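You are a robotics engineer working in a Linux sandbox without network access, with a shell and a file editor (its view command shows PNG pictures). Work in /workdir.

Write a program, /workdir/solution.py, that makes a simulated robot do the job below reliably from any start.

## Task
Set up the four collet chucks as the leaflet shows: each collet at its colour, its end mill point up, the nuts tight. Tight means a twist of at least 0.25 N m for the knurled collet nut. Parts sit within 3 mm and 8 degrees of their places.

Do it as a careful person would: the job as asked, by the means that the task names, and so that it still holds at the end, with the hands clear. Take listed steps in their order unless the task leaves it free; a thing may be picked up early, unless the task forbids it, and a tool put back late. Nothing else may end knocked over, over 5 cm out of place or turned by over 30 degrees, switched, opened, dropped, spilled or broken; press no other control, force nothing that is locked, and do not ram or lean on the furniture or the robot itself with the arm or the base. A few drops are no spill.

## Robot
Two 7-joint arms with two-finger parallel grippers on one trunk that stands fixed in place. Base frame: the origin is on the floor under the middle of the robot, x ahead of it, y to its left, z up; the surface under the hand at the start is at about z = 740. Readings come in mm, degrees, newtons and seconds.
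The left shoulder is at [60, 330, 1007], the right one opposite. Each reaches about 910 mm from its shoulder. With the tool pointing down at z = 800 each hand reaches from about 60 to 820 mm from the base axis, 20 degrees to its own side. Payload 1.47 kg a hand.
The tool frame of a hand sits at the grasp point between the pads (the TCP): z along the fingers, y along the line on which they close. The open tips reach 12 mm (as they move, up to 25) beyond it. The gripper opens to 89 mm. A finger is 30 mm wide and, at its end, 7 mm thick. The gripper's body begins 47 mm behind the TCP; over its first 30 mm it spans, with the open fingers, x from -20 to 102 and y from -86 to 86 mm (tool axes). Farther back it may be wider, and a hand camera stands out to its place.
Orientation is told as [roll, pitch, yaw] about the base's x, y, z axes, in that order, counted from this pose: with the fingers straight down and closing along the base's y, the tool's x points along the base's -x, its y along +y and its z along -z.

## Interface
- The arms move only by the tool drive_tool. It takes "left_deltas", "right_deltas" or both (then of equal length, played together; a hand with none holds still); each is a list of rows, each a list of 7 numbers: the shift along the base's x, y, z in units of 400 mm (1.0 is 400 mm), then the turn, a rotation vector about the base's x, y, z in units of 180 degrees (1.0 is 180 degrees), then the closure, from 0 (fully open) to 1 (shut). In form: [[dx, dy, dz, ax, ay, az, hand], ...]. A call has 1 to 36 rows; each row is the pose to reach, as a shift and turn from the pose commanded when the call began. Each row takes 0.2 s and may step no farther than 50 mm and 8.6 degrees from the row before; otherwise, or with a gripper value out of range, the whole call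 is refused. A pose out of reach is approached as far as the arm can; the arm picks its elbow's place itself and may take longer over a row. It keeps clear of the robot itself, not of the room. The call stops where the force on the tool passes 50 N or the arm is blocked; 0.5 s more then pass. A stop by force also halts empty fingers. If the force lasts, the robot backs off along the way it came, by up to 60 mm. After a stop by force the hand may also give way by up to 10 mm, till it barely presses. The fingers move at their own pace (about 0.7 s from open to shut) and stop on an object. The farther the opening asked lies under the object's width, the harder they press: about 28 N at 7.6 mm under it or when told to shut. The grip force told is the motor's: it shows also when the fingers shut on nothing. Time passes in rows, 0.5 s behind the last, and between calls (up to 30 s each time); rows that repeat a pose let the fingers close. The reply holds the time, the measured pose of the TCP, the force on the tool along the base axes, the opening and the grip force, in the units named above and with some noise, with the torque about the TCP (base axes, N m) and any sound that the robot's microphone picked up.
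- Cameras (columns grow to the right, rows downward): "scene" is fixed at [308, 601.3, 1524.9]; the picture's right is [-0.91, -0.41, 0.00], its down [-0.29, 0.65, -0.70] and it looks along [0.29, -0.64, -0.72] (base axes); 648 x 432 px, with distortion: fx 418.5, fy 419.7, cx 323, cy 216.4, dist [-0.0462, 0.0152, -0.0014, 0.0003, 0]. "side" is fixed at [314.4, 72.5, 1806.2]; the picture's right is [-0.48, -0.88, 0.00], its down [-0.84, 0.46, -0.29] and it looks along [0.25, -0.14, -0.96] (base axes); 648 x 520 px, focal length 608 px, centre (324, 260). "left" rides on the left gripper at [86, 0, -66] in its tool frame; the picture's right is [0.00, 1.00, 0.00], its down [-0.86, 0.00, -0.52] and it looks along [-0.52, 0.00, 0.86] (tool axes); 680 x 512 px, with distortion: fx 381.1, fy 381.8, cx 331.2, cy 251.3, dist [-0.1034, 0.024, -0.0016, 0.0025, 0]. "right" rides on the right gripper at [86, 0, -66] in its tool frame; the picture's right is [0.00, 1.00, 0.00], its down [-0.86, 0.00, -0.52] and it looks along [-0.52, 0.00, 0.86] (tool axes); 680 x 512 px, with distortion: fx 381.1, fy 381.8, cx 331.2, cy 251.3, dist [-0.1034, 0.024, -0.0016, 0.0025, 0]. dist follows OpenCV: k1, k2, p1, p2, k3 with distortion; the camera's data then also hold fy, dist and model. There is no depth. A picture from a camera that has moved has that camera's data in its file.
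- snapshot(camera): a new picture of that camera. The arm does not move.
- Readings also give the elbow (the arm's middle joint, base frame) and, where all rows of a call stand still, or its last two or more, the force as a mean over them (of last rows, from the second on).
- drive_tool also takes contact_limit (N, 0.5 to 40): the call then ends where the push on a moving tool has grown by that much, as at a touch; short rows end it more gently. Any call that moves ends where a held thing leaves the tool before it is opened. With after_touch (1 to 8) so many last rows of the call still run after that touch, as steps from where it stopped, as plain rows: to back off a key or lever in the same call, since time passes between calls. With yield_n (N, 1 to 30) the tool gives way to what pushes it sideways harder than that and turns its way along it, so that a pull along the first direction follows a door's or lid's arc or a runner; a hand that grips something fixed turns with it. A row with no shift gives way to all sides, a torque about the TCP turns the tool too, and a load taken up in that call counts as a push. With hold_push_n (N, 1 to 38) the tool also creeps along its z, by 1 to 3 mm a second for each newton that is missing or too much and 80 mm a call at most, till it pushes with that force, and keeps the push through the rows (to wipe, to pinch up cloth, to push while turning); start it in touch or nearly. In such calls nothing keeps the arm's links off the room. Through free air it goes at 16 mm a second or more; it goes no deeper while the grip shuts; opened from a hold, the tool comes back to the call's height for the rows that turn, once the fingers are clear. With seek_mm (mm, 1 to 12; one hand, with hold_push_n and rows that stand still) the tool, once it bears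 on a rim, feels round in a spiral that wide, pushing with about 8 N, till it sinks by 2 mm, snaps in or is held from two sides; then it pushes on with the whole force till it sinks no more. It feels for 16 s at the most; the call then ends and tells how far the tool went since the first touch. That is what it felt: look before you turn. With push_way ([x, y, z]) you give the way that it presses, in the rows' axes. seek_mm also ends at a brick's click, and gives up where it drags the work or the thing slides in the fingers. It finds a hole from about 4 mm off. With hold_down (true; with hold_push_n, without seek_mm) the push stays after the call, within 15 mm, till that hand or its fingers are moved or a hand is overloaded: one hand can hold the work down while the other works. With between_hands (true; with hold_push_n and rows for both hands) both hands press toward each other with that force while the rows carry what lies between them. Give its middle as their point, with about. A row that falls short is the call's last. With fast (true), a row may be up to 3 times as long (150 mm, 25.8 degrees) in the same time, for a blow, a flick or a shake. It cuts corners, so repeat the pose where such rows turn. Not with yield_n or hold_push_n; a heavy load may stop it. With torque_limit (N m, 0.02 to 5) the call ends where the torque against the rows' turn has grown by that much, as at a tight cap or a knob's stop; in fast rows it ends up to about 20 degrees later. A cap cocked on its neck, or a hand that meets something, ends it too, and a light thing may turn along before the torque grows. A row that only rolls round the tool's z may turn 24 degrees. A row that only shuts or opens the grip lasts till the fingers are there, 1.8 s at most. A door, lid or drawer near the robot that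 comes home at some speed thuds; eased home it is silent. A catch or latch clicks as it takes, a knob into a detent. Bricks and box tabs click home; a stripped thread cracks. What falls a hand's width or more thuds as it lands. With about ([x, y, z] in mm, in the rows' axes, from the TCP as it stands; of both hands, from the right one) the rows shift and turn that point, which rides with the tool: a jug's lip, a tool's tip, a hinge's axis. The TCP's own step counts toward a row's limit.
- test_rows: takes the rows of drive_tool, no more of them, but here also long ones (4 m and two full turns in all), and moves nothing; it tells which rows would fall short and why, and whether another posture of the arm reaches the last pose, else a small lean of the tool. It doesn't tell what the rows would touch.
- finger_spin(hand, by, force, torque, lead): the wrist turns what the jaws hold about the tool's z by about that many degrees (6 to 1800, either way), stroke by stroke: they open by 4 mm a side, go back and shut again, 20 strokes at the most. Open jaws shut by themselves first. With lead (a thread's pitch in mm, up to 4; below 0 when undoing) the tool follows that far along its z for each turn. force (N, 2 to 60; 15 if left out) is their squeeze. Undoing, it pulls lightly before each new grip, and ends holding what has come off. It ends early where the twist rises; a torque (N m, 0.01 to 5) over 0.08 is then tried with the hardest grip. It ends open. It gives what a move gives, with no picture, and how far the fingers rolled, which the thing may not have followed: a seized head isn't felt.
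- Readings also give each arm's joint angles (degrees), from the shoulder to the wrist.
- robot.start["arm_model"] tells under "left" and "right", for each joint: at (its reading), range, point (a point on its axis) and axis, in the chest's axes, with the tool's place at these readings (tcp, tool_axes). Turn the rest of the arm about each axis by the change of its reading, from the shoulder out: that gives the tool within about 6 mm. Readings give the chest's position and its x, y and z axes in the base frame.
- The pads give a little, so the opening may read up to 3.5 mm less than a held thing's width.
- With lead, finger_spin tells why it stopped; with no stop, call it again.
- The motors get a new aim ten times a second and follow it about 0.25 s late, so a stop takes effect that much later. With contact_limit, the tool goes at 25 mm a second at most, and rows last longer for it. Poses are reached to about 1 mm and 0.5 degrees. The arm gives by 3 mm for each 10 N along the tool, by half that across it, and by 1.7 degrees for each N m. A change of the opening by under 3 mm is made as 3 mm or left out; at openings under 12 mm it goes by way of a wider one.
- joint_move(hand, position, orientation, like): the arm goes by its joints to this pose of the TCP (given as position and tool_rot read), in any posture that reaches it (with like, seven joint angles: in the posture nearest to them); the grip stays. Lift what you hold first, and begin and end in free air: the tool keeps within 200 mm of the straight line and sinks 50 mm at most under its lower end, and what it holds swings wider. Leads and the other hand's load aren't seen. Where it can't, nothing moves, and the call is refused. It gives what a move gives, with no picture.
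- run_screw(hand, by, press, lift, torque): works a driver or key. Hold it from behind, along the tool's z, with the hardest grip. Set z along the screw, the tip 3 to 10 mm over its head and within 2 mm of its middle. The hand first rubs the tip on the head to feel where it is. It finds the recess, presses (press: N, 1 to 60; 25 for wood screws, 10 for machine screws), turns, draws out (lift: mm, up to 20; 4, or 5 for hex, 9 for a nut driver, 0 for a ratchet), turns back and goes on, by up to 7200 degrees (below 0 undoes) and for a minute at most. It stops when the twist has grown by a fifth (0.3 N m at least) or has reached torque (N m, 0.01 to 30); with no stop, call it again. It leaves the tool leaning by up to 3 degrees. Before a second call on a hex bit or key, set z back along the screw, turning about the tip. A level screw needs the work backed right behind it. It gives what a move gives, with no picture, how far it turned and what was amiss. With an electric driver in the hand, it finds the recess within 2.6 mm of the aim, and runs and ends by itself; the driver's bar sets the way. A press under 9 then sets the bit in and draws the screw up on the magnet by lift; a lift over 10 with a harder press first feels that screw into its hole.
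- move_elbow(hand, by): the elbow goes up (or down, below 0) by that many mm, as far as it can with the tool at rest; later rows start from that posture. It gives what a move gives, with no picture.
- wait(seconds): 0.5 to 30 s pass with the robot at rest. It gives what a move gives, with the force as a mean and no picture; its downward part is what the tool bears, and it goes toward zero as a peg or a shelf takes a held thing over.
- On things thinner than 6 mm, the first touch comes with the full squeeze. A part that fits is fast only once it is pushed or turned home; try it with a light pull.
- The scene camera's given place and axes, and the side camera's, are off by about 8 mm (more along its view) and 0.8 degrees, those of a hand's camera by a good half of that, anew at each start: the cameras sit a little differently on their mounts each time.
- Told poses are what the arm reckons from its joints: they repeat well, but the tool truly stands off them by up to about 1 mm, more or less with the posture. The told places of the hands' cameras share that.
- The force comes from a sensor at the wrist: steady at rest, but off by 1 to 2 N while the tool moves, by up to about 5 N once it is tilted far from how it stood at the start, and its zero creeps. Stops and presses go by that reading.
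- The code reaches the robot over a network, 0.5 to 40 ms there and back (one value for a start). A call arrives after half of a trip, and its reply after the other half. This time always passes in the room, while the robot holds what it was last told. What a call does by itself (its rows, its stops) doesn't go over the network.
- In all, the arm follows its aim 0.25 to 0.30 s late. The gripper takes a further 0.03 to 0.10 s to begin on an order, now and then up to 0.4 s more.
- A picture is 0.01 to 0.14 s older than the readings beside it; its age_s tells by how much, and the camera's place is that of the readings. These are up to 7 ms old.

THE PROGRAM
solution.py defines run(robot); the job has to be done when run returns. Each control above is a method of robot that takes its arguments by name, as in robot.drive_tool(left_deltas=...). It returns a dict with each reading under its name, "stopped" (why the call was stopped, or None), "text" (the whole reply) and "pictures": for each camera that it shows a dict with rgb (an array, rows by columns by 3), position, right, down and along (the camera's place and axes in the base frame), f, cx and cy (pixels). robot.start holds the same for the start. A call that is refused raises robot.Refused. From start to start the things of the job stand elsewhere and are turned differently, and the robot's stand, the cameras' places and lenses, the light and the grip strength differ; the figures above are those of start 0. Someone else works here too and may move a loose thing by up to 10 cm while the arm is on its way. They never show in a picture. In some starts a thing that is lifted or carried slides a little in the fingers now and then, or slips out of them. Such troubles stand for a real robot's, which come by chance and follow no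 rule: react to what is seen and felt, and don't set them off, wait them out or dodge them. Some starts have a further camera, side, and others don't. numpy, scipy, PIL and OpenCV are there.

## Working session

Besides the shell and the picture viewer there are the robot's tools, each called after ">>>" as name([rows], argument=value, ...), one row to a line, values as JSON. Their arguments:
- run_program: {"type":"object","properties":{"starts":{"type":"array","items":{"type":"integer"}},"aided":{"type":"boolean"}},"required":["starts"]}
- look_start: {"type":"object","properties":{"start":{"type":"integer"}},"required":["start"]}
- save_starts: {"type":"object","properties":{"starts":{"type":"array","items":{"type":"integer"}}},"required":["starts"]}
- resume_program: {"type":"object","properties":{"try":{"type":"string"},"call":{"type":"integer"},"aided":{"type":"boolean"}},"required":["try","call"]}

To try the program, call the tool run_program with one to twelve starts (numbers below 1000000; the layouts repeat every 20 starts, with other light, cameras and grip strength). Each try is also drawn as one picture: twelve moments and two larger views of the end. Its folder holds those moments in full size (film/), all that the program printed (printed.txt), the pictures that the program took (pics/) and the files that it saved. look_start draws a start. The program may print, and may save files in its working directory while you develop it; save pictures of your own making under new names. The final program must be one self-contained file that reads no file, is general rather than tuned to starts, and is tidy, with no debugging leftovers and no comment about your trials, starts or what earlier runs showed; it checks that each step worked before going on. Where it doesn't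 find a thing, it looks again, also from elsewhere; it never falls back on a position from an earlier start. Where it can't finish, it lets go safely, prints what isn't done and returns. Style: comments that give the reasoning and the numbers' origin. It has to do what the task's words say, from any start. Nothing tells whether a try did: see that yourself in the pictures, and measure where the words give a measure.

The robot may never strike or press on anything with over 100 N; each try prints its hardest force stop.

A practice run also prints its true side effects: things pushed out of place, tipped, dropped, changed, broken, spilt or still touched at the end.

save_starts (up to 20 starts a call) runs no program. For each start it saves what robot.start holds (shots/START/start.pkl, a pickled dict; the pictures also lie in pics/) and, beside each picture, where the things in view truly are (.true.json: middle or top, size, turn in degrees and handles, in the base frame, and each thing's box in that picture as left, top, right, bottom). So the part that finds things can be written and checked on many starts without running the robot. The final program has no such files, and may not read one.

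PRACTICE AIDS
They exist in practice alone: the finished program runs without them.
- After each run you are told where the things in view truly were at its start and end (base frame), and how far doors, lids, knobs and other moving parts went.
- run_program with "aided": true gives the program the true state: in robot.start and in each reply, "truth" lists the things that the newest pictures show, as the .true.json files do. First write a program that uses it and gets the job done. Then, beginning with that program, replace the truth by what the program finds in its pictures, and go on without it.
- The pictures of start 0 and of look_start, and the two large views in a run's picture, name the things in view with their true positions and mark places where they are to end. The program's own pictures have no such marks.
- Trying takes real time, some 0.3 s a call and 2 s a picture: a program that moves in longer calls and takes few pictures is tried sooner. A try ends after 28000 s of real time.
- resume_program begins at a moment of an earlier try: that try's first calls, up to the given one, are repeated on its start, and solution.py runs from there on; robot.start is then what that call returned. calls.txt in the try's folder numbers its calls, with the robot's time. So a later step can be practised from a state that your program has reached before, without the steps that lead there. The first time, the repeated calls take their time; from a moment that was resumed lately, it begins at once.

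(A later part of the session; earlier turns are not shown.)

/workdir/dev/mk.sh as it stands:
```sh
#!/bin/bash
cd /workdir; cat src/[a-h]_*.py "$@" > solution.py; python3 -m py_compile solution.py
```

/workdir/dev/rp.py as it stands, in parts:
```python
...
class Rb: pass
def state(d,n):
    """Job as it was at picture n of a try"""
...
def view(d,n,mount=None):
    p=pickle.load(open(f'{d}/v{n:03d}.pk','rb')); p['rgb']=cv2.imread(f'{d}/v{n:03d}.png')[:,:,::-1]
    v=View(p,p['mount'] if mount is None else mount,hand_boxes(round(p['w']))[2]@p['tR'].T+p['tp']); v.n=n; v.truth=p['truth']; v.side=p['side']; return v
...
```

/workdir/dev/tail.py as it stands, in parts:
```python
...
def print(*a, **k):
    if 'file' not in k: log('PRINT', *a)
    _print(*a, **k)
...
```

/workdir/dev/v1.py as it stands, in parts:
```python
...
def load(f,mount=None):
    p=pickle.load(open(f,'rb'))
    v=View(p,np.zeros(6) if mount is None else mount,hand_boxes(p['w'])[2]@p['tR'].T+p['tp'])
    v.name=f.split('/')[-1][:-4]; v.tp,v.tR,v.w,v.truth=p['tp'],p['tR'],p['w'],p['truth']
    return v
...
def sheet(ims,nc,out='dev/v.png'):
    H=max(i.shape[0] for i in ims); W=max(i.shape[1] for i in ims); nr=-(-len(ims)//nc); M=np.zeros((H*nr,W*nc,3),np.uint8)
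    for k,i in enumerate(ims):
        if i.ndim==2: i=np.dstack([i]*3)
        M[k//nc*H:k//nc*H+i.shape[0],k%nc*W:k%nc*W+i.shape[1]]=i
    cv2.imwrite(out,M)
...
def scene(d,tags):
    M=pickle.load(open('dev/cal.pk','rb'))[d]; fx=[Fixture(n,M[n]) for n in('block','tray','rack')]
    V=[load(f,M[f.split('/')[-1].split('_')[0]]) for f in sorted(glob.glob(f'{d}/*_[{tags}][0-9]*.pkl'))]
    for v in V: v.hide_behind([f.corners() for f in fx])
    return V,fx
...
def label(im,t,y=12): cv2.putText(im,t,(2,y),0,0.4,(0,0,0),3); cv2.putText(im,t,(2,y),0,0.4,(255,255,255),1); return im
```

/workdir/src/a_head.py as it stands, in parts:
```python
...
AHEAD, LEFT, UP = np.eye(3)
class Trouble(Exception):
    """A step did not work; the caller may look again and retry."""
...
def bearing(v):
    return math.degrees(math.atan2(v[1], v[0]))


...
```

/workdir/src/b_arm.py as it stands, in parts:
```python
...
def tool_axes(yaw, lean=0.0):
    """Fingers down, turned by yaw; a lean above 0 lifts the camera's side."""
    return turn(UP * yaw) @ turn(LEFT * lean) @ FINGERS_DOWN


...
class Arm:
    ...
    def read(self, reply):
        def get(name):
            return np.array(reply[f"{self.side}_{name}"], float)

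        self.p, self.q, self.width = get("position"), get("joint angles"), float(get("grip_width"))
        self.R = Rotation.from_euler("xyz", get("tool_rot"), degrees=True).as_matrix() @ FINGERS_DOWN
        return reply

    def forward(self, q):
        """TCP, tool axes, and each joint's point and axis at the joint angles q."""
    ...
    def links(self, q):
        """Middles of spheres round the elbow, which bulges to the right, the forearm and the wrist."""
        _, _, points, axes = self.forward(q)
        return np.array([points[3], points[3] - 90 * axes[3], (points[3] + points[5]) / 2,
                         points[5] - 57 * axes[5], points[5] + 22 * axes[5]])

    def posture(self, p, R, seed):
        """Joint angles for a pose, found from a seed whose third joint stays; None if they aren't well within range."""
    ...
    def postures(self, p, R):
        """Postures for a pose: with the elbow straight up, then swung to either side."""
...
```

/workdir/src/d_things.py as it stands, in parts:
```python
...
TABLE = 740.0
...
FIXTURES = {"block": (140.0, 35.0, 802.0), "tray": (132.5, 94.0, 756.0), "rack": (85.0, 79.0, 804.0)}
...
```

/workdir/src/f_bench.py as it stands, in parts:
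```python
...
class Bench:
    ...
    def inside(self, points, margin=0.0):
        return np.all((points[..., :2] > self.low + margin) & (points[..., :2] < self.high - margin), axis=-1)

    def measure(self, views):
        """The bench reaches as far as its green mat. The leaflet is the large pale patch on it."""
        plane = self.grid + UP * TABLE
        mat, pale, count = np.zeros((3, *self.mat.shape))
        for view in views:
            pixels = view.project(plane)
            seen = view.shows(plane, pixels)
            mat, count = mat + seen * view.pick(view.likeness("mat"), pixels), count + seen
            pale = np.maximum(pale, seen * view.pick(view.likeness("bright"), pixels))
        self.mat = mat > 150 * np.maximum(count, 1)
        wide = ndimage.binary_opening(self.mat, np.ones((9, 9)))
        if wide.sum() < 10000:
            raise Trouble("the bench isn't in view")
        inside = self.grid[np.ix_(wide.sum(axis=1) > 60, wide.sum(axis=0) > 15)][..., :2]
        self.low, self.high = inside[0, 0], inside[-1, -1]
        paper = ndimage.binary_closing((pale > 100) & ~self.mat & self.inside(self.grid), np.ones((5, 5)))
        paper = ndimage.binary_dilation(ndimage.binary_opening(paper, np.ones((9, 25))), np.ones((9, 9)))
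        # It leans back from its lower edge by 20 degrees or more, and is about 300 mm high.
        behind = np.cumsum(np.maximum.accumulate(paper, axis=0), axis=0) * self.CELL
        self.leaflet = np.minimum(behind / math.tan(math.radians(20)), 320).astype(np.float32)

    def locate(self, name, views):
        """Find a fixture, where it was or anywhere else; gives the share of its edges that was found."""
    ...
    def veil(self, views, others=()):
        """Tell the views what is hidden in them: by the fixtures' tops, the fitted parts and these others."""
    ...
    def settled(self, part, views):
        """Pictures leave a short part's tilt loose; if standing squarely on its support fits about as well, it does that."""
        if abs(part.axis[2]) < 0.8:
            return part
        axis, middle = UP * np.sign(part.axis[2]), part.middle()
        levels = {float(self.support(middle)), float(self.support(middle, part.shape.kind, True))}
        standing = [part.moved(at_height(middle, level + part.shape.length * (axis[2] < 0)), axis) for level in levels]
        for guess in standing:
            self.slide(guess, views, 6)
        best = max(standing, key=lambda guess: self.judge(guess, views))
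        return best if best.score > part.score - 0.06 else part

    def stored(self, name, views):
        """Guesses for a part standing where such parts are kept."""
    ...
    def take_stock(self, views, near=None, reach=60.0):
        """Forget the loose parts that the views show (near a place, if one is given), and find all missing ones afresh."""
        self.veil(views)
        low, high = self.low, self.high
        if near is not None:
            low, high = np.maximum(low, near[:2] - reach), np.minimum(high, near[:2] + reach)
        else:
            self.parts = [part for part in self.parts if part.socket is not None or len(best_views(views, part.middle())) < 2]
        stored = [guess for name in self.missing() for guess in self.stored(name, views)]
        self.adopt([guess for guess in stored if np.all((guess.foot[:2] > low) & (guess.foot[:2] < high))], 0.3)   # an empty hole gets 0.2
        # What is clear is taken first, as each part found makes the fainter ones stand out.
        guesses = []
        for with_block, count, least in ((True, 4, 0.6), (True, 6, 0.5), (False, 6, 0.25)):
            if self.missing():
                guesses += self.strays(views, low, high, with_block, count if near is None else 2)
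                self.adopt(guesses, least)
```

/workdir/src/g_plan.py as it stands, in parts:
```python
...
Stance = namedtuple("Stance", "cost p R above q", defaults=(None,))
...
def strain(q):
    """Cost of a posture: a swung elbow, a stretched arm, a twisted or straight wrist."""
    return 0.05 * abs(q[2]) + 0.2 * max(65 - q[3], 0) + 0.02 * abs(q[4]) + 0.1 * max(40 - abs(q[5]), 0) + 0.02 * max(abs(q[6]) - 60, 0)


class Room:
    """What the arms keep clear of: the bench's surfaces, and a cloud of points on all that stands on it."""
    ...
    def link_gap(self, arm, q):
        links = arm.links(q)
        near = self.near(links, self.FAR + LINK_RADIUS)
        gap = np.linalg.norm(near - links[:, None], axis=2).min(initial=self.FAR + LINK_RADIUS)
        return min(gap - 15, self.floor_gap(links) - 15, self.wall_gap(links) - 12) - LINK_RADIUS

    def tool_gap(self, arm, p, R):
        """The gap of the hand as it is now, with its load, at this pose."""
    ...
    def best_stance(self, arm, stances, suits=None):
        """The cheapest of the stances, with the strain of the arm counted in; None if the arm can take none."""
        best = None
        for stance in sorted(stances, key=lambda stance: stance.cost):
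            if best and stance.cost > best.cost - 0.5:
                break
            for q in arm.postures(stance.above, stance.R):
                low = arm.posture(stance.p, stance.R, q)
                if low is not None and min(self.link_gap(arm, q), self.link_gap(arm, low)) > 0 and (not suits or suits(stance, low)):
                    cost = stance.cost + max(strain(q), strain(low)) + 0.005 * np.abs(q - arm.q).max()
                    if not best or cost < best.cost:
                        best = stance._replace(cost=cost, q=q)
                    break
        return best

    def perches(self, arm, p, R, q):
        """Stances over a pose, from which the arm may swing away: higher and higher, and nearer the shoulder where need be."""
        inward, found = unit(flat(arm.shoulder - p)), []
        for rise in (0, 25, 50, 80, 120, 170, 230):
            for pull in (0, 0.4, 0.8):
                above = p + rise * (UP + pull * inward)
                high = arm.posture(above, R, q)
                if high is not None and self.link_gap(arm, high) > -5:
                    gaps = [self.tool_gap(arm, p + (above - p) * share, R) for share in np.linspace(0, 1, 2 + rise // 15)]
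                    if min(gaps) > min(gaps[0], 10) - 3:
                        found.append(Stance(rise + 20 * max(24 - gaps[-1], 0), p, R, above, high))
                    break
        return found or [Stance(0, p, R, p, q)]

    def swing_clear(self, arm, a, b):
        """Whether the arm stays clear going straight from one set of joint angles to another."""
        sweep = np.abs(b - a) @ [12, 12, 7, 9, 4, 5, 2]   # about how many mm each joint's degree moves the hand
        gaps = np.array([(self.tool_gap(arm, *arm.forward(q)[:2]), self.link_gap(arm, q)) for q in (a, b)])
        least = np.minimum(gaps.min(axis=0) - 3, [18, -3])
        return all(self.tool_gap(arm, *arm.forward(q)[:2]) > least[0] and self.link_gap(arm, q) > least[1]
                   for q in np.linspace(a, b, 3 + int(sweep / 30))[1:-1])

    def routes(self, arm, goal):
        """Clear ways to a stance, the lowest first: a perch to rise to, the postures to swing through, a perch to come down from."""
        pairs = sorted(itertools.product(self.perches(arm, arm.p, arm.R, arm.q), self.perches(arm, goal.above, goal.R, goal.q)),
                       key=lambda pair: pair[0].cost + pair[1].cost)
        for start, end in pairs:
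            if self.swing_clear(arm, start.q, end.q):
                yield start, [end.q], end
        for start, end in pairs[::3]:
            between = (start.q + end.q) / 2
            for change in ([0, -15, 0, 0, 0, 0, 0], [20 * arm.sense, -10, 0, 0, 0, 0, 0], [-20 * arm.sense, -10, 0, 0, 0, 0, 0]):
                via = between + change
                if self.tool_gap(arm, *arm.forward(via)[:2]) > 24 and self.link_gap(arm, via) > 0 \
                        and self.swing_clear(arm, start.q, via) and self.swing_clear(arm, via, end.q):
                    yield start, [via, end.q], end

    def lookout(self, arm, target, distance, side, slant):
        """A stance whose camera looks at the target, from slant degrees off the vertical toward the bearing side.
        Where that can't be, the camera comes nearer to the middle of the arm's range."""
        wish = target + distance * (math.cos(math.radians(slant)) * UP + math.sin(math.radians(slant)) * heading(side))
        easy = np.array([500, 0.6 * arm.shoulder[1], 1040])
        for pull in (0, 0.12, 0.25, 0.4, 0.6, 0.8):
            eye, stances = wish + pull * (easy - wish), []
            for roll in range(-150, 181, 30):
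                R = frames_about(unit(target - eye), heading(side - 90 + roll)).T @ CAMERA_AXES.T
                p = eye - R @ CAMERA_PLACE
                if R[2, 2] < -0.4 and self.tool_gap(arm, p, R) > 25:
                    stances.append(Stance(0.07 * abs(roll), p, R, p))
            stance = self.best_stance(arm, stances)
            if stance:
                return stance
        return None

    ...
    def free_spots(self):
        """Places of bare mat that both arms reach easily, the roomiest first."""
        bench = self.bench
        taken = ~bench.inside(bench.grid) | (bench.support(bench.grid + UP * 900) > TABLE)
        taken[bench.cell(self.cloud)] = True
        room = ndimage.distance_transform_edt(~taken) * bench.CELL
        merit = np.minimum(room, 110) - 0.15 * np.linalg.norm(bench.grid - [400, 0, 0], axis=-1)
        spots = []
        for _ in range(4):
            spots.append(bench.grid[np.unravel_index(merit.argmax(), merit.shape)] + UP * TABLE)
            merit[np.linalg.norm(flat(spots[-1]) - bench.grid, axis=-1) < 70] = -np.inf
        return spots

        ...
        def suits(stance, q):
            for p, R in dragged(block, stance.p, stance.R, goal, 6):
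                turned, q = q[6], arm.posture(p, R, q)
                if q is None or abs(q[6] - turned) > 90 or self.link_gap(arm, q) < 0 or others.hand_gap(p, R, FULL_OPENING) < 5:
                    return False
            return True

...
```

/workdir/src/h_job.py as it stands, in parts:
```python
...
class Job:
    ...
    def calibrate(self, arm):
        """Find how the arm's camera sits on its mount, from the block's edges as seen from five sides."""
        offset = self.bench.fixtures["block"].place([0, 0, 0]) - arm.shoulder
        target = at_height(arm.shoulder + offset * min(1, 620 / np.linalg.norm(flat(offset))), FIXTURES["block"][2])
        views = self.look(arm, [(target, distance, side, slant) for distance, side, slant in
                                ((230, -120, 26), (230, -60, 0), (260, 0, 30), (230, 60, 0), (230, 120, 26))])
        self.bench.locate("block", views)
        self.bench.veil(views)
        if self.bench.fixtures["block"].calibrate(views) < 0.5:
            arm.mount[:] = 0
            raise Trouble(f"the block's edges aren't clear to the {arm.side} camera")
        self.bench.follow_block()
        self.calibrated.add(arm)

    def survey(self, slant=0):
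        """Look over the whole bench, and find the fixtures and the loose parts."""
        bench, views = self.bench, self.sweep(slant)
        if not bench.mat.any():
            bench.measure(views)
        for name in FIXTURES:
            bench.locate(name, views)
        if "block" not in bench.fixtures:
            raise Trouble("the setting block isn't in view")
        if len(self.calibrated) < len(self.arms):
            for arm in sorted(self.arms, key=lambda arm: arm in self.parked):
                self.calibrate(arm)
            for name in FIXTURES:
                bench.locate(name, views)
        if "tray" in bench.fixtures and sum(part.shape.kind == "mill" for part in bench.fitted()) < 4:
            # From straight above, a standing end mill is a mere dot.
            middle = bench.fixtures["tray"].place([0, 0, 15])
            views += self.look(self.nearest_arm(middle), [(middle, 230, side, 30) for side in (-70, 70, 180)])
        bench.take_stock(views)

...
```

View /workdir/dev/v.png

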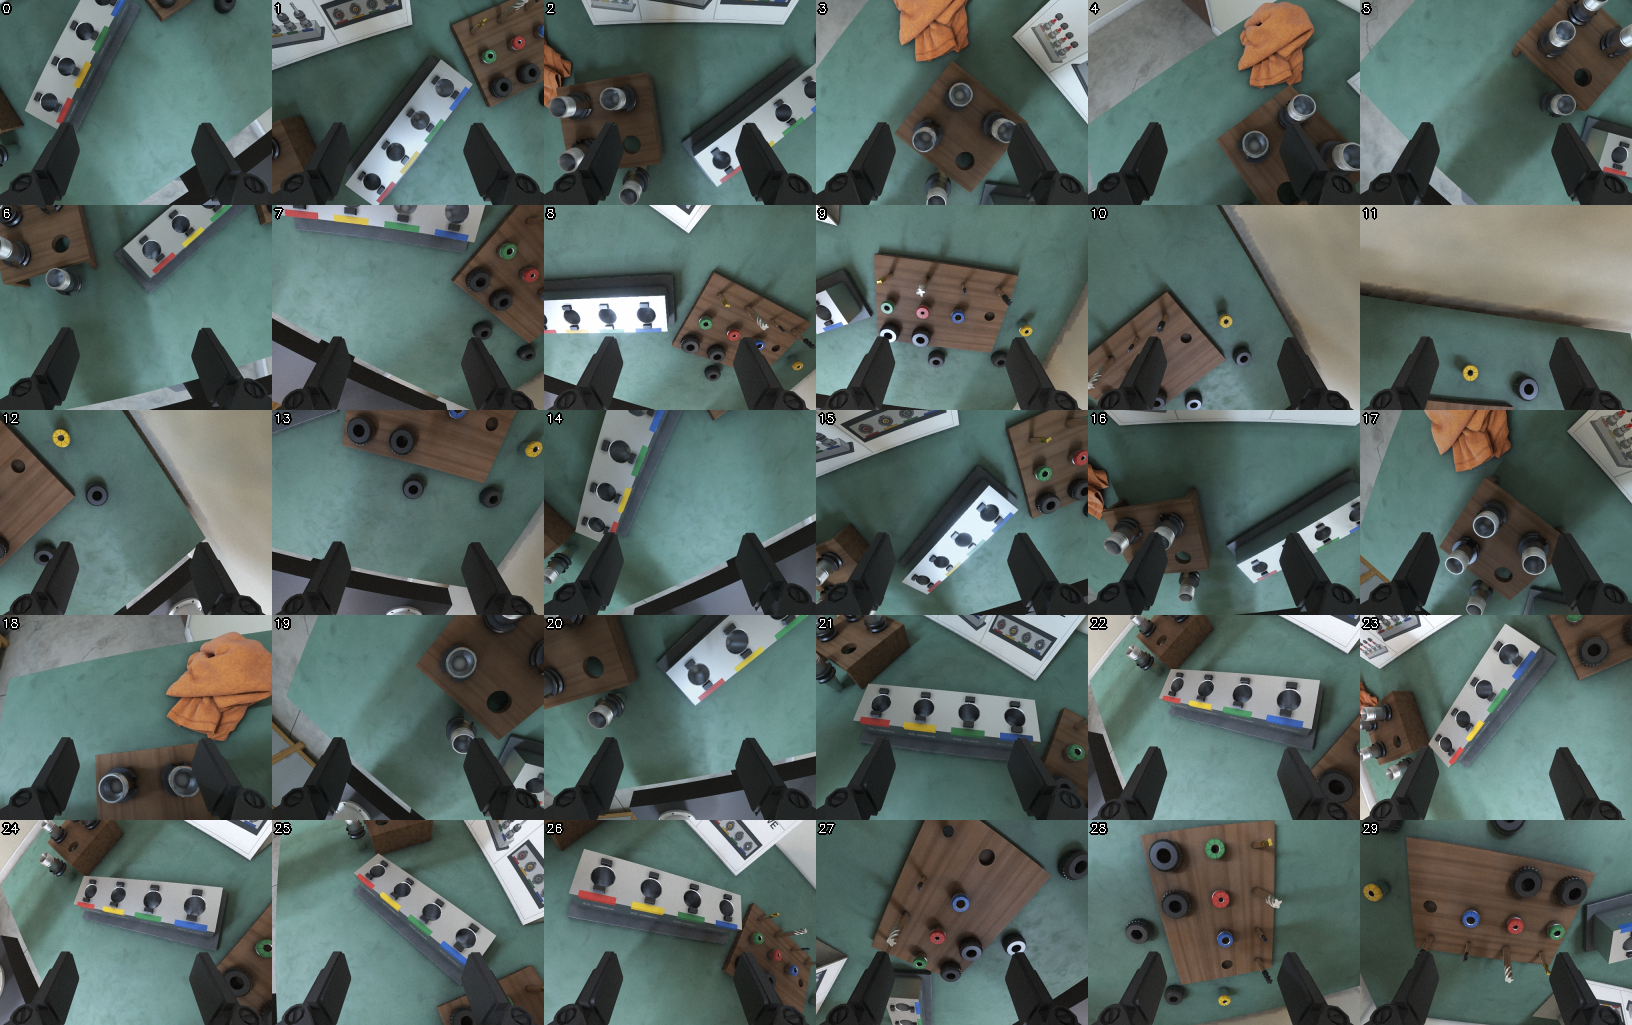

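```bash
cd /workdir && cat > /tmp/a.py <<'EOF'
exec(open('dev/rp.py').read())
ims=[]
for d in ('runs/014_start1',):
    low,high,mat,leaf=pickle.load(open(d+'/bench.pk','rb')); print(low,high)
    im=np.dstack([mat*100,mat*160,np.clip(leaf+ (leaf>0)*60,0,255)]).astype(np.uint8); ims.append(cv2.resize(im[::-1,::-1],None,fx=3,fy=3,interpolation=0))
sheet(ims,1)
# right arm's first park
r=Rb(); r.start=pickle.load(open('runs/014_start1/start.pk','rb')); J=Job(r); B=J.bench; room=Room(B); arm=J.arms[1]
print(arm.q,arm.p)
p = arm.shoulder * [0, 1, 0] + [330, 0, 1070]
poses = [Stance(0, p + inward * arm.sense * LEFT, tool_axes(180), p + inward * arm.sense * LEFT) for inward in (0, 50)]
s=room.best_stance(arm,poses); print(s.q,s.p, arm.links(s.q), room.link_gap(arm,s.q), room.tool_gap(arm,s.p,s.R))
st=room.lookout(arm,np.array([450,-50,TABLE]),320,bearing(np.array([450,-50,TABLE])-arm.shoulder),0); print(st.q,st.p)
for q in np.linspace(s.q,st.q,12): print(q.round(),arm.forward(q)[0],room.tool_gap(arm,*arm.forward(q)[:2]),room.link_gap(arm,q))
EOF
python3 /tmp/a.py
```

```text
[ 256. -516.] [864. 708.]
[  17.9  -25.2   -2.2  121.8   -1.    83.4 -164. ] [ 396.2 -239.2 1085.3]
[  0.02 -41.05   0.   135.04  -0.    85.99   0.02] [ 330. -330. 1070.] [[ -92.85 -329.99 1262.64]
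 [ -92.82 -419.99 1262.63]
 [  80.68 -329.99 1289.36]
 [ 254.23 -386.98 1316.09]
 [ 254.2  -307.98 1316.08]] 5.007144916206698 40.0
[  8.28 -24.61  30.   151.81  29.6   20.82 -21.46] [417.74 -73.16 959.15]
[  0. -41.   0. 135.  -0.  86.   0.] [ 330.36 -330.   1069.31] 40.0 5.007144916206698
[  1. -40.   3. 137.   3.  80.  -2.] [ 350.9  -303.1  1058.77] 40.0 5.745780157858633
[  2. -38.   5. 138.   5.  74.  -4.] [ 368.53 -275.76 1048.1 ] 40.0 6.961417675807866
[  2. -37.   8. 140.   8.  68.  -6.] [ 383.31 -248.43 1037.38] 40.0 8.650691516563711
[  3. -35.  11. 141.  11.  62.  -8.] [ 395.34 -221.53 1026.69] 40.0 10.808202847509506
[  4. -34.  14. 143.  13.  56. -10.] [ 404.75 -195.46 1016.13] 40.0 13.426546412316327
[  5. -32.  16. 144.  16.  50. -12.] [ 411.74 -170.58 1005.76] 40.0 16.496349269525126
[  5. -31.  19. 146.  19.  45. -14.] [ 416.48 -147.19  995.66] 40.0 20.006321605667495
[  6. -29.  22. 147.  22.  39. -16.] [ 419.19 -125.55  985.88] 40.0 23.943319328797486
[  7. -28.  25. 149.  24.  33. -18.] [ 420.08 -105.87  976.5 ] 40.0 25.0
[  8. -26.  27. 150.  27.  27. -20.] [419.34 -88.33 967.59] 40.0 25.0
[  8. -25.  30. 152.  30.  21. -21.] [417.19 -73.03 959.22] 40.0 25.0
```

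View /workdir/dev/v.png

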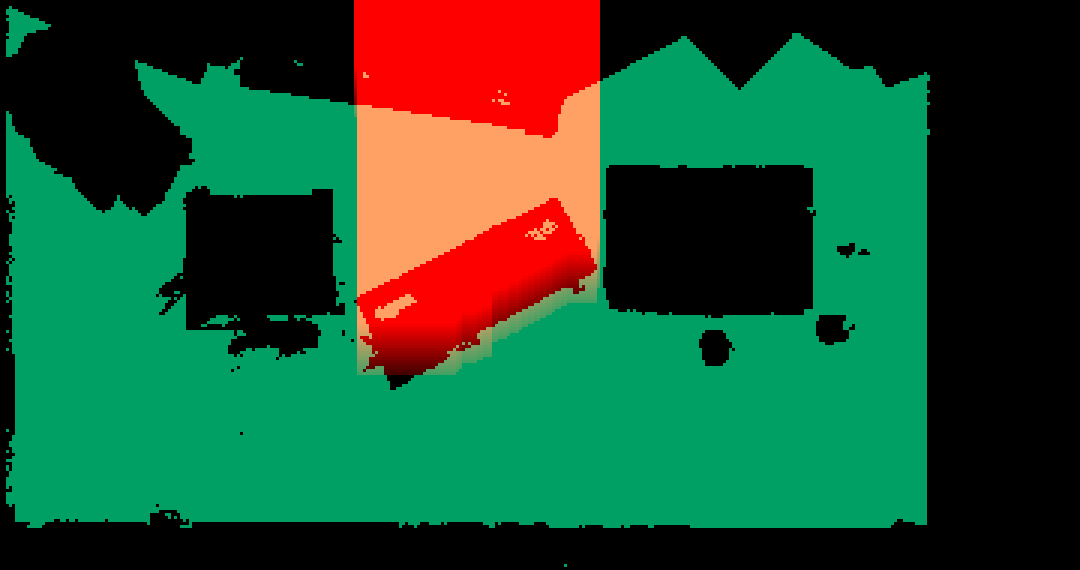

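```bash
cd /workdir && cat > /tmp/a.py <<'EOF'
exec(open('dev/rp.py').read())
r=Rb(); r.start=pickle.load(open('runs/014_start1/start.pk','rb')); J=Job(r); B=J.bench; room=Room(B); arm=J.arms[1]
p = arm.shoulder * [0, 1, 0] + [330, 0, 1070]
poses = [Stance(0, p + inward * arm.sense * LEFT, tool_axes(180), p + inward * arm.sense * LEFT) for inward in (0, 50)]
s=room.best_stance(arm,poses)
print(arm.limits)
rt=next(room.routes(arm,s),None); print(rt)
arm.q=s.q; arm.p,arm.R=s.p,s.R
st=room.lookout(arm,np.array([450,-50,TABLE]),320,bearing(np.array([450,-50,TABLE])-arm.shoulder),0); print(st.q,st.p)
print([(x.cost,x.above,x.q) for x in room.perches(arm,arm.p,arm.R,arm.q)])
print([(x.cost,x.above,x.q) for x in room.perches(arm,st.above,st.R,st.q)])
print(next(room.routes(arm,st),None))
ims=[label(cv2.resize(cv2.imread(glob.glob(f'shots/{k}/pics/*scene.png')[0]),None,fx=0.5,fy=0.5,interpolation=cv2.INTER_AREA),str(k)) for k in range(20)]
sheet(ims,5)
EOF
python3 /tmp/a.py; cat runs/014_start1/calls.txt | sed -n 19,22p; ls shots/3/pics
```

```text
[[-175.  175.]
 [-116.  118.]
 [-175.  175.]
 [  -3.  181.]
 [-175.  175.]
 [ -95.  178.]
 [-175.  175.]]
(Stance(cost=230, p=array([ 396.2, -239.2, 1085.3]), R=array([[-1., -0.,  0.],
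       [-0.,  1.,  0.],
       [ 0.,  0., -1.]]), above=array([ 396.2, -239.2, 1315.3]), q=array([  17.56,   -3.58,   -2.2 ,   58.9 ,   -0.18,  124.64, -164.85])), [array([  0.02, -33.96,   0.  , 110.2 ,  -0.  , 103.75,   0.02])], Stance(cost=120, p=array([ 330., -330., 1070.]), R=array([[ 1., -0.,  0.],
       [-0., -1.,  0.],
       [ 0.,  0., -1.]]), above=array([ 330., -330., 1190.]), q=array([  0.02, -33.96,   0.  , 110.2 ,  -0.  , 103.75,   0.02])))
[ 43.3  -17.59   0.   145.27 -36.25  32.12  65.29] [410.48 -53.93 959.15]
[(0, array([ 330., -330., 1070.]), array([  0.02, -41.05,   0.  , 135.04,  -0.  ,  85.99,   0.02])), (25, array([ 330., -330., 1095.]), array([  0.02, -40.32,   0.  , 130.4 ,  -0.  ,  89.9 ,   0.02])), (50, array([ 330., -330., 1120.]), array([  0.02, -38.89,   0.  , 125.33,  -0.  ,  93.55,   0.02])), (80, array([ 330., -330., 1150.]), array([  0.02, -37.04,   0.  , 119.11,  -0.  ,  97.92,   0.02])), (120, array([ 330., -330., 1190.]), array([  0.02, -33.96,   0.  , 110.2 ,  -0.  , 103.75,   0.02])), (170, array([ 330., -330., 1240.]), array([  0.02, -29.01,   0.  ,  97.45,  -0.  , 111.55,   0.02])), (230, array([ 330., -330., 1300.]), array([  0.02, -20.95,   0.  ,  78.98,  -0.01, 121.95,   0.02]))]
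[(0, array([410.48, -53.93, 959.15]), array([ 43.3 , -17.59,   0.  , 145.27, -36.25,  32.12,  65.29])), (25, array([410.48, -53.93, 984.15]), array([ 44.1 , -19.88,   0.  , 143.2 , -32.92,  36.09,  61.83]))]
None
19 26.4 s snapshot
20 27.9 s joint_move
21 29.2 s joint_move
22 31.2 s drive_tool
000_left.json
000_left.png
000_left.true.json
000_right.json
000_right.png
000_right.true.json
000_scene.json
000_scene.png
000_scene.true.json
000_side.json
000_side.png
000_side.true.json
```

View /workdir/dev/v.png

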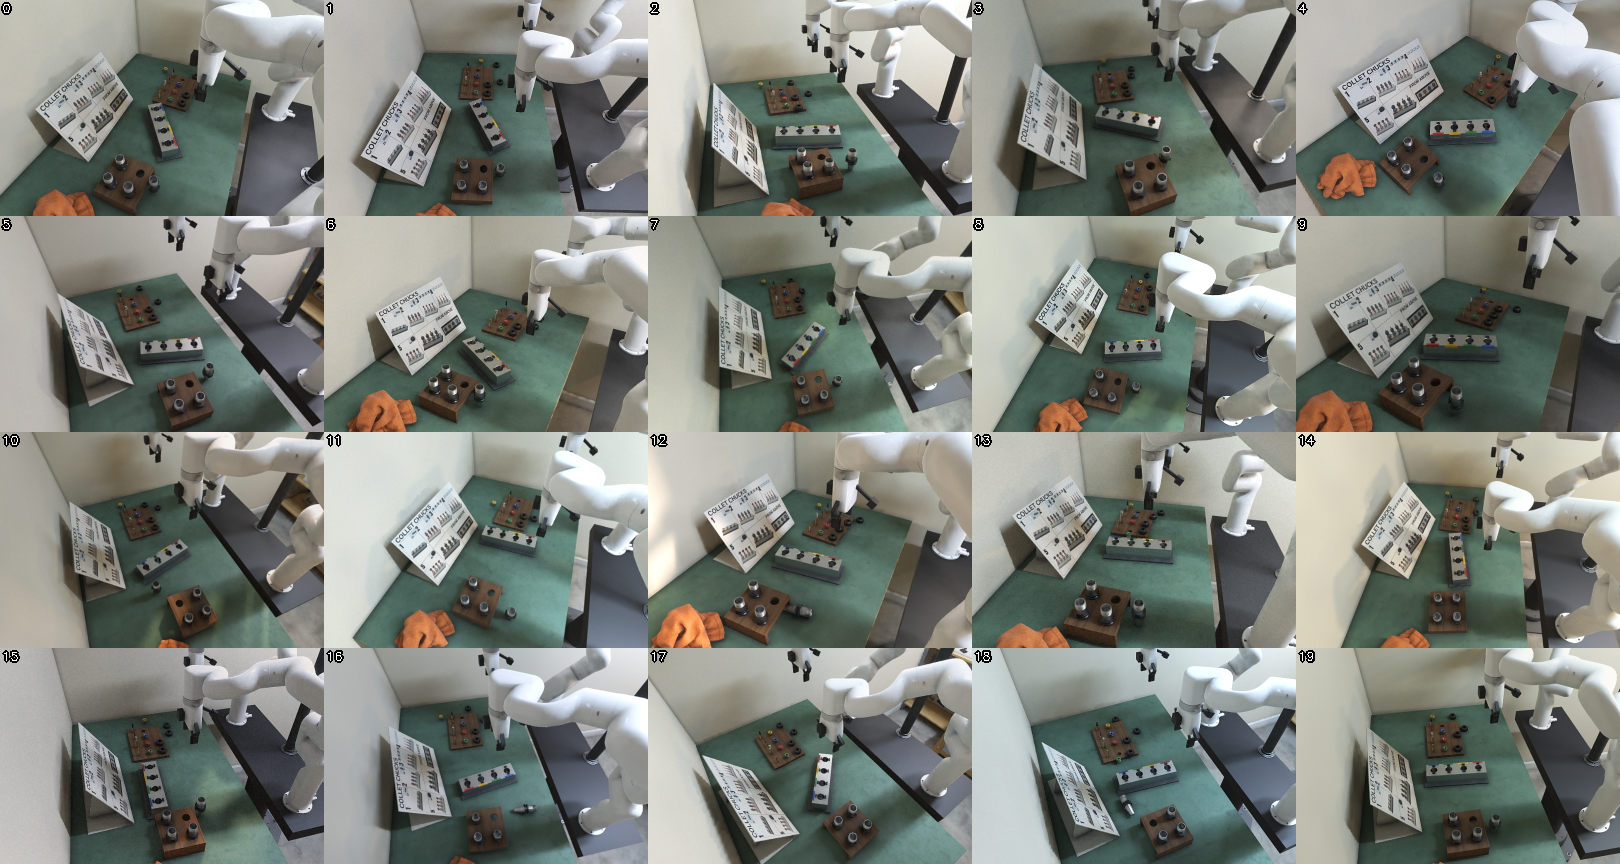

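```bash
cd /workdir && python3 - <<'EOF'
import re
def sub(f,a,b,n=1):
    s=open(f).read(); assert s.count(a)>=1,(f,a); assert n==0 or s.count(a)==n,(f,a,s.count(a)); open(f,'w').write(s.replace(a,b))
open('dev/ed.py','w').write('''def sub(f,a,b,n=1):
    f='/workdir/src/'+[x for x in __import__('os').listdir('/workdir/src') if x.startswith(f+'_')][0] if len(f)==1 else f
    s=open(f).read(); assert s.count(a)>=1,('MISSING',f,a); assert n==0 or s.count(a)==n,('COUNT',f,a,s.count(a)); open(f,'w').write(s.replace(a,b))
def between(f,a,b,new):
    f='/workdir/src/'+[x for x in __import__('os').listdir('/workdir/src') if x.startswith(f+'_')][0] if len(f)==1 else f
    s=open(f).read(); assert s.count(a)==1,('START',f,a,s.count(a)); i=s.index(a); j=s.index(b,i+len(a)) if b else len(s); open(f,'w').write(s[:i]+new+s[j:])
''')
exec(open('dev/ed.py').read())
sub('f','''        plane = self.grid + UP * TABLE
        mat, pale''','''        self.veil(views)
        plane = self.grid + UP * TABLE
        mat, pale''')
sub('f','''        self.low, self.high = inside[0, 0], inside[-1, -1]
''','''        self.low, self.high = inside[0, 0], np.array([self.high[0], inside[-1, -1, 1]])   # its back is out of reach
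''')
sub('h','''        if not bench.mat.any():
            bench.measure(views)
        for name in FIXTURES:
            bench.locate(name, views)
''','''        for name in FIXTURES:
            bench.locate(name, views)
        if not bench.mat.any():
            bench.measure(views)
''')
sub('h','''        self.bench.locate("block", views)
        self.bench.veil(views)
        if self''','''        if len(views) < 4:
            raise Trouble(f"the {arm.side} camera can't get round the block")
        self.bench.locate("block", views)
        self.bench.veil(views)
        if self''')
between('g','''            for q in arm.postures(stance.above, stance.R):''','''        return best

    def perches''','''            for q in arm.postures(stance.above, stance.R):
                low = arm.posture(stance.p, stance.R, q)
                gap = -1 if low is None else min(self.link_gap(arm, q), self.link_gap(arm, low))
                if gap > 0 and (not suits or suits(stance, low)):
                    cost = stance.cost + max(strain(q), strain(low)) + 0.15 * max(20 - gap, 0) + 0.005 * np.abs(q - arm.q).max()
                    if not best or cost < best.cost:
                        best = stance._replace(cost=cost, q=q)
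                    if gap > 10:
                        break
''')
between('g','''        for start, end in pairs[::3]:''','''    def lookout''','''        # Else by way of a posture drawn at random, farther and farther off the straight way.
        rng = np.random.default_rng(0)
        for spread in np.linspace(8, 40, 150):
            start, end = pairs[rng.integers(len(pairs))]
            via = np.clip((start.q + end.q) / 2 + spread * rng.normal(size=7), arm.limits[:, 0] + 15, arm.limits[:, 1] - 15)
            if via[3] > 45 and self.tool_gap(arm, *arm.forward(via)[:2]) > 24 and self.link_gap(arm, via) > 0 \\
                    and self.swing_clear(arm, start.q, via) and self.swing_clear(arm, via, end.q):
                yield start, [via, end.q], end

''')
sub('g','''                if high is not None and self.link_gap(arm, high) > -5:''','''                if high is not None and self.link_gap(arm, high) > min(self.link_gap(arm, q), 0) - 5:''')
sub('g','''        taken = ~bench.inside(bench.grid) | (bench.support''','''        taken = ~bench.inside(bench.grid) | ~ndimage.binary_closing(bench.mat, np.ones((21, 21))) | (bench.support''')
EOF
cat > /tmp/a.py <<'EOF'
exec(open('dev/rp.py').read())
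ims=[]
for d,ns in (('runs/014_start1',list(range(0,14))),('runs/014_start3',list(range(0,7))+list(range(14,21)))):
    J,B,a,p=state(d,0); V=[view(d,n) for n in ns]
    for n in FIXTURES: print(B.locate(n,V),B.fixtures[n].pose)
    B.measure(V); print(B.low,B.high)
    im=np.dstack([B.mat*100,B.mat*160,np.clip(B.leaflet+ (B.leaflet>0)*60,0,255)]).astype(np.uint8); ims.append(cv2.resize(im[::-1,::-1],None,fx=2,fy=2,interpolation=0))
sheet(ims,2)
r=Rb(); r.start=pickle.load(open('runs/014_start1/start.pk','rb')); J=Job(r); B=J.bench; room=Room(B); arm=J.arms[1]
p = arm.shoulder * [0, 1, 0] + [330, 0, 1070]
poses = [Stance(0, p + inward * arm.sense * LEFT, tool_axes(180), p + inward * arm.sense * LEFT) for inward in (0, 50)]
s=room.best_stance(arm,poses); print(s.q)
rt=next(room.routes(arm,s),None); print(rt[0].cost,rt[1],rt[2].cost)
arm.q=s.q; arm.p,arm.R=s.p,s.R
for x,y in ((450, 50), (640, 60), (650, 240), (650, 420), (600, 540), (450, 420), (450, 230)):
    t=np.array([x,-y,TABLE]); t0=time.time(); st=room.lookout(arm,t,320,bearing(t-arm.shoulder),0)
    rt=next(room.routes(arm,st),None); print(st.q.round(),st.p.round(),rt and (rt[0].cost,len(rt[1]),rt[2].cost),round(time.time()-t0,1)); arm.q,arm.p,arm.R=st.q,st.p,st.R
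EOF
python3 /tmp/a.py
```

```text
0.34110143780708313 [580.4   79.62 297.45]
0.6206719279289246 [ 640.95 -225.3    90.25]
0.43103325366973877 [628.18 375.64  89.93]
[ 256. -516.] [950. 704.]
0.4719710946083069 [615.78  76.75 333.19]
0.5891364216804504 [ 650.13 -223.2    91.06]
0.44849127531051636 [611.97 385.44  98.46]
[ 260. -308.] [950. 704.]
[-49.29 -50.96  30.   133.53  22.89  93.09 -28.01]
0 [array([-49.29, -50.96,  30.  , 133.53,  22.89,  93.09, -28.01])] 0
[  8. -25.  30. 152.  30.  21. -21.] [418. -73. 959.] (0, 1, 0) 0.0
[ 25.   8.   0. 121.  -0.  19.   0.] [604. -77. 959.] (0, 1, 0) 0.0
[  9.   1.   0. 131.  -0.  18.   0.] [ 611. -246.  959.] (0, 1, 0) 0.0
[ 27.   5. -30. 123. -31.  31.  60.] [ 619. -395.  959.] (0, 1, 0) 0.0
[  6.  -1.   0. 135. -75.  51. 111.] [ 549. -415.  945.] (0, 1, 0) 0.0
[-31. -41.  30. 161.  -0.  32.  40.] [ 421. -393.  959.] (0, 1, 0) 0.0
[-12. -46.  30. 164.  41.  32. -29.] [ 412. -240.  959.] (0, 1, 0) 0.0
```

View /workdir/dev/v.png

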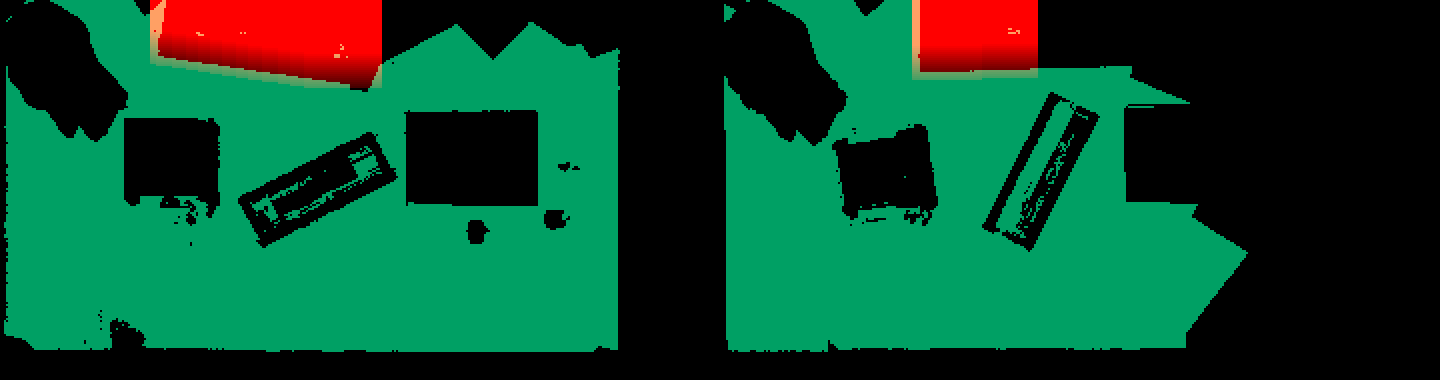

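```bash
cd /workdir && sed -i 's/np.abs(q - k\[.like.\]).max() > 4/np.abs(q - k["like"]).max() > 16/' dev/tail.py && dev/mk.sh dev/tail.py && rm -rf runs/014_*/pics
```

```text
(no output)
```

>>> run_program(starts=[1,3], aided=true)

```text
start 1: the program ran to its end; ended at 1178 s after 489 calls; force stops 0; side effects: none; picture: runs/015_start1/film.png
truly, at the start (base frame, mm): setting block middle [577.0, 85.0, 774.0], turned -62.0 degrees; collet chuck middle [580.0, 410.0, 808.0], turned 90.0 degrees; red collet middle [644.0, -190.0, 763.0], turned 90.0 degrees; six millimetre end mill middle [704.0, -257.0, 774.0], turned 90.0 degrees; collet chuck middle [511.0, 335.0, 792.0], turned -80.0 degrees; yellow collet middle [629.0, -408.0, 757.0], turned -39.0 degrees; eight millimetre end mill middle [703.0, -121.0, 777.0], turned 90.0 degrees; collet chuck middle [660.0, 410.0, 808.0], turned -180.0 degrees; green collet middle [643.0, -122.0, 763.0], turned 90.0 degrees; ten millimetre end mill middle [705.0, -325.0, 782.0], turned 90.0 degrees; collet chuck middle [660.0, 330.0, 808.0], turned 90.0 degrees; blue collet middle [644.0, -258.0, 763.0], turned 90.0 degrees; twelve millimetre end mill middle [704.0, -189.0, 787.0], turned 90.0 degrees; knurled collet nut middle [577.0, -122.0, 767.0], turned 90.0 degrees; knurled collet nut middle [578.0, -190.0, 767.0], turned 90.0 degrees; knurled collet nut middle [503.0, -231.0, 751.0], turned 149.0 degrees
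truly, at the end (base frame, mm): setting block middle [577.0, 85.0, 774.0], turned -62.0 degrees; collet chuck middle [560.0, 117.0, 806.0], turned -61.0 degrees; red collet middle [528.0, 178.0, 850.0], turned 105.0 degrees; six millimetre end mill middle [528.0, 178.0, 861.0], turned 94.0 degrees; collet chuck middle [626.0, -7.0, 806.0], turned 119.0 degrees; yellow collet middle [560.0, 116.0, 850.0], turned -1.0 degrees; eight millimetre end mill middle [560.0, 116.0, 864.0], turned 95.0 degrees; collet chuck middle [528.0, 179.0, 806.0], turned 119.0 degrees; green collet middle [594.0, 55.0, 850.0], turned 75.0 degrees; ten millimetre end mill middle [593.0, 55.0, 869.0], turned 110.0 degrees; collet chuck middle [594.0, 55.0, 806.0], turned -61.0 degrees; blue collet middle [626.0, -7.0, 850.0], turned 74.0 degrees; twelve millimetre end mill middle [626.0, -7.0, 874.0], turned 116.0 degrees; knurled collet nut middle [528.0, 179.0, 861.0], turned 161.0 degrees; knurled collet nut middle [626.0, -7.0, 861.0], turned 40.0 degrees; knurled collet nut middle [560.0, 117.0, 861.0], turned -172.0 degrees
nut for the yellow socket: the nut isn't where it was; looking again
All four chucks are set up.

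start 3: the program ran to its end; ended at 1038 s after 466 calls; force stops 0; side effects: none; picture: runs/015_start3/film.png
truly, at the start (base frame, mm): setting block middle [609.0, 77.0, 774.0], turned -27.0 degrees; collet chuck middle [562.0, 413.0, 808.0], turned 99.0 degrees; red collet middle [644.0, -190.0, 763.0], turned 91.0 degrees; six millimetre end mill middle [705.0, -257.0, 774.0], turned 91.0 degrees; collet chuck middle [512.0, 304.0, 792.0], turned 25.0 degrees; yellow collet middle [666.0, -453.0, 757.0], turned -61.0 degrees; eight millimetre end mill middle [703.0, -121.0, 777.0], turned 91.0 degrees; collet chuck middle [641.0, 425.0, 808.0], turned -171.0 degrees; green collet middle [643.0, -122.0, 763.0], turned 91.0 degrees; ten millimetre end mill middle [706.0, -325.0, 782.0], turned 91.0 degrees; collet chuck middle [653.0, 346.0, 808.0], turned 99.0 degrees; blue collet middle [645.0, -258.0, 763.0], turned 91.0 degrees; twelve millimetre end mill middle [704.0, -189.0, 787.0], turned 91.0 degrees; knurled collet nut middle [577.0, -122.0, 767.0], turned 91.0 degrees; knurled collet nut middle [578.0, -190.0, 767.0], turned 91.0 degrees; knurled collet nut middle [523.0, -294.0, 751.0], turned 167.0 degrees
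truly, at the end (base frame, mm): setting block middle [538.0, 79.0, 774.0], turned -27.0 degrees; collet chuck middle [507.0, 95.0, 806.0], turned -26.0 degrees; red collet middle [445.0, 127.0, 850.0], turned 113.0 degrees; six millimetre end mill middle [445.0, 127.0, 861.0], turned 77.0 degrees; collet chuck middle [631.0, 30.0, 806.0], turned -26.0 degrees; yellow collet middle [507.0, 94.0, 850.0], turned 4.0 degrees; eight millimetre end mill middle [507.0, 94.0, 864.0], turned 74.0 degrees; collet chuck middle [445.0, 127.0, 806.0], turned 154.0 degrees; green collet middle [569.0, 63.0, 850.0], turned 81.0 degrees; ten millimetre end mill middle [569.0, 63.0, 869.0], turned 107.0 degrees; collet chuck middle [569.0, 63.0, 806.0], turned 154.0 degrees; blue collet middle [631.0, 30.0, 850.0], turned 83.0 degrees; twelve millimetre end mill middle [631.0, 31.0, 874.0], turned 113.0 degrees; knurled collet nut middle [445.0, 127.0, 861.0], turned 47.0 degrees; knurled collet nut middle [507.0, 95.0, 861.0], turned 167.0 degrees; knurled collet nut middle [631.0, 30.0, 861.0], turned 47.0 degrees
All four chucks are set up.
```

View /workdir/runs/015_start3/film.png

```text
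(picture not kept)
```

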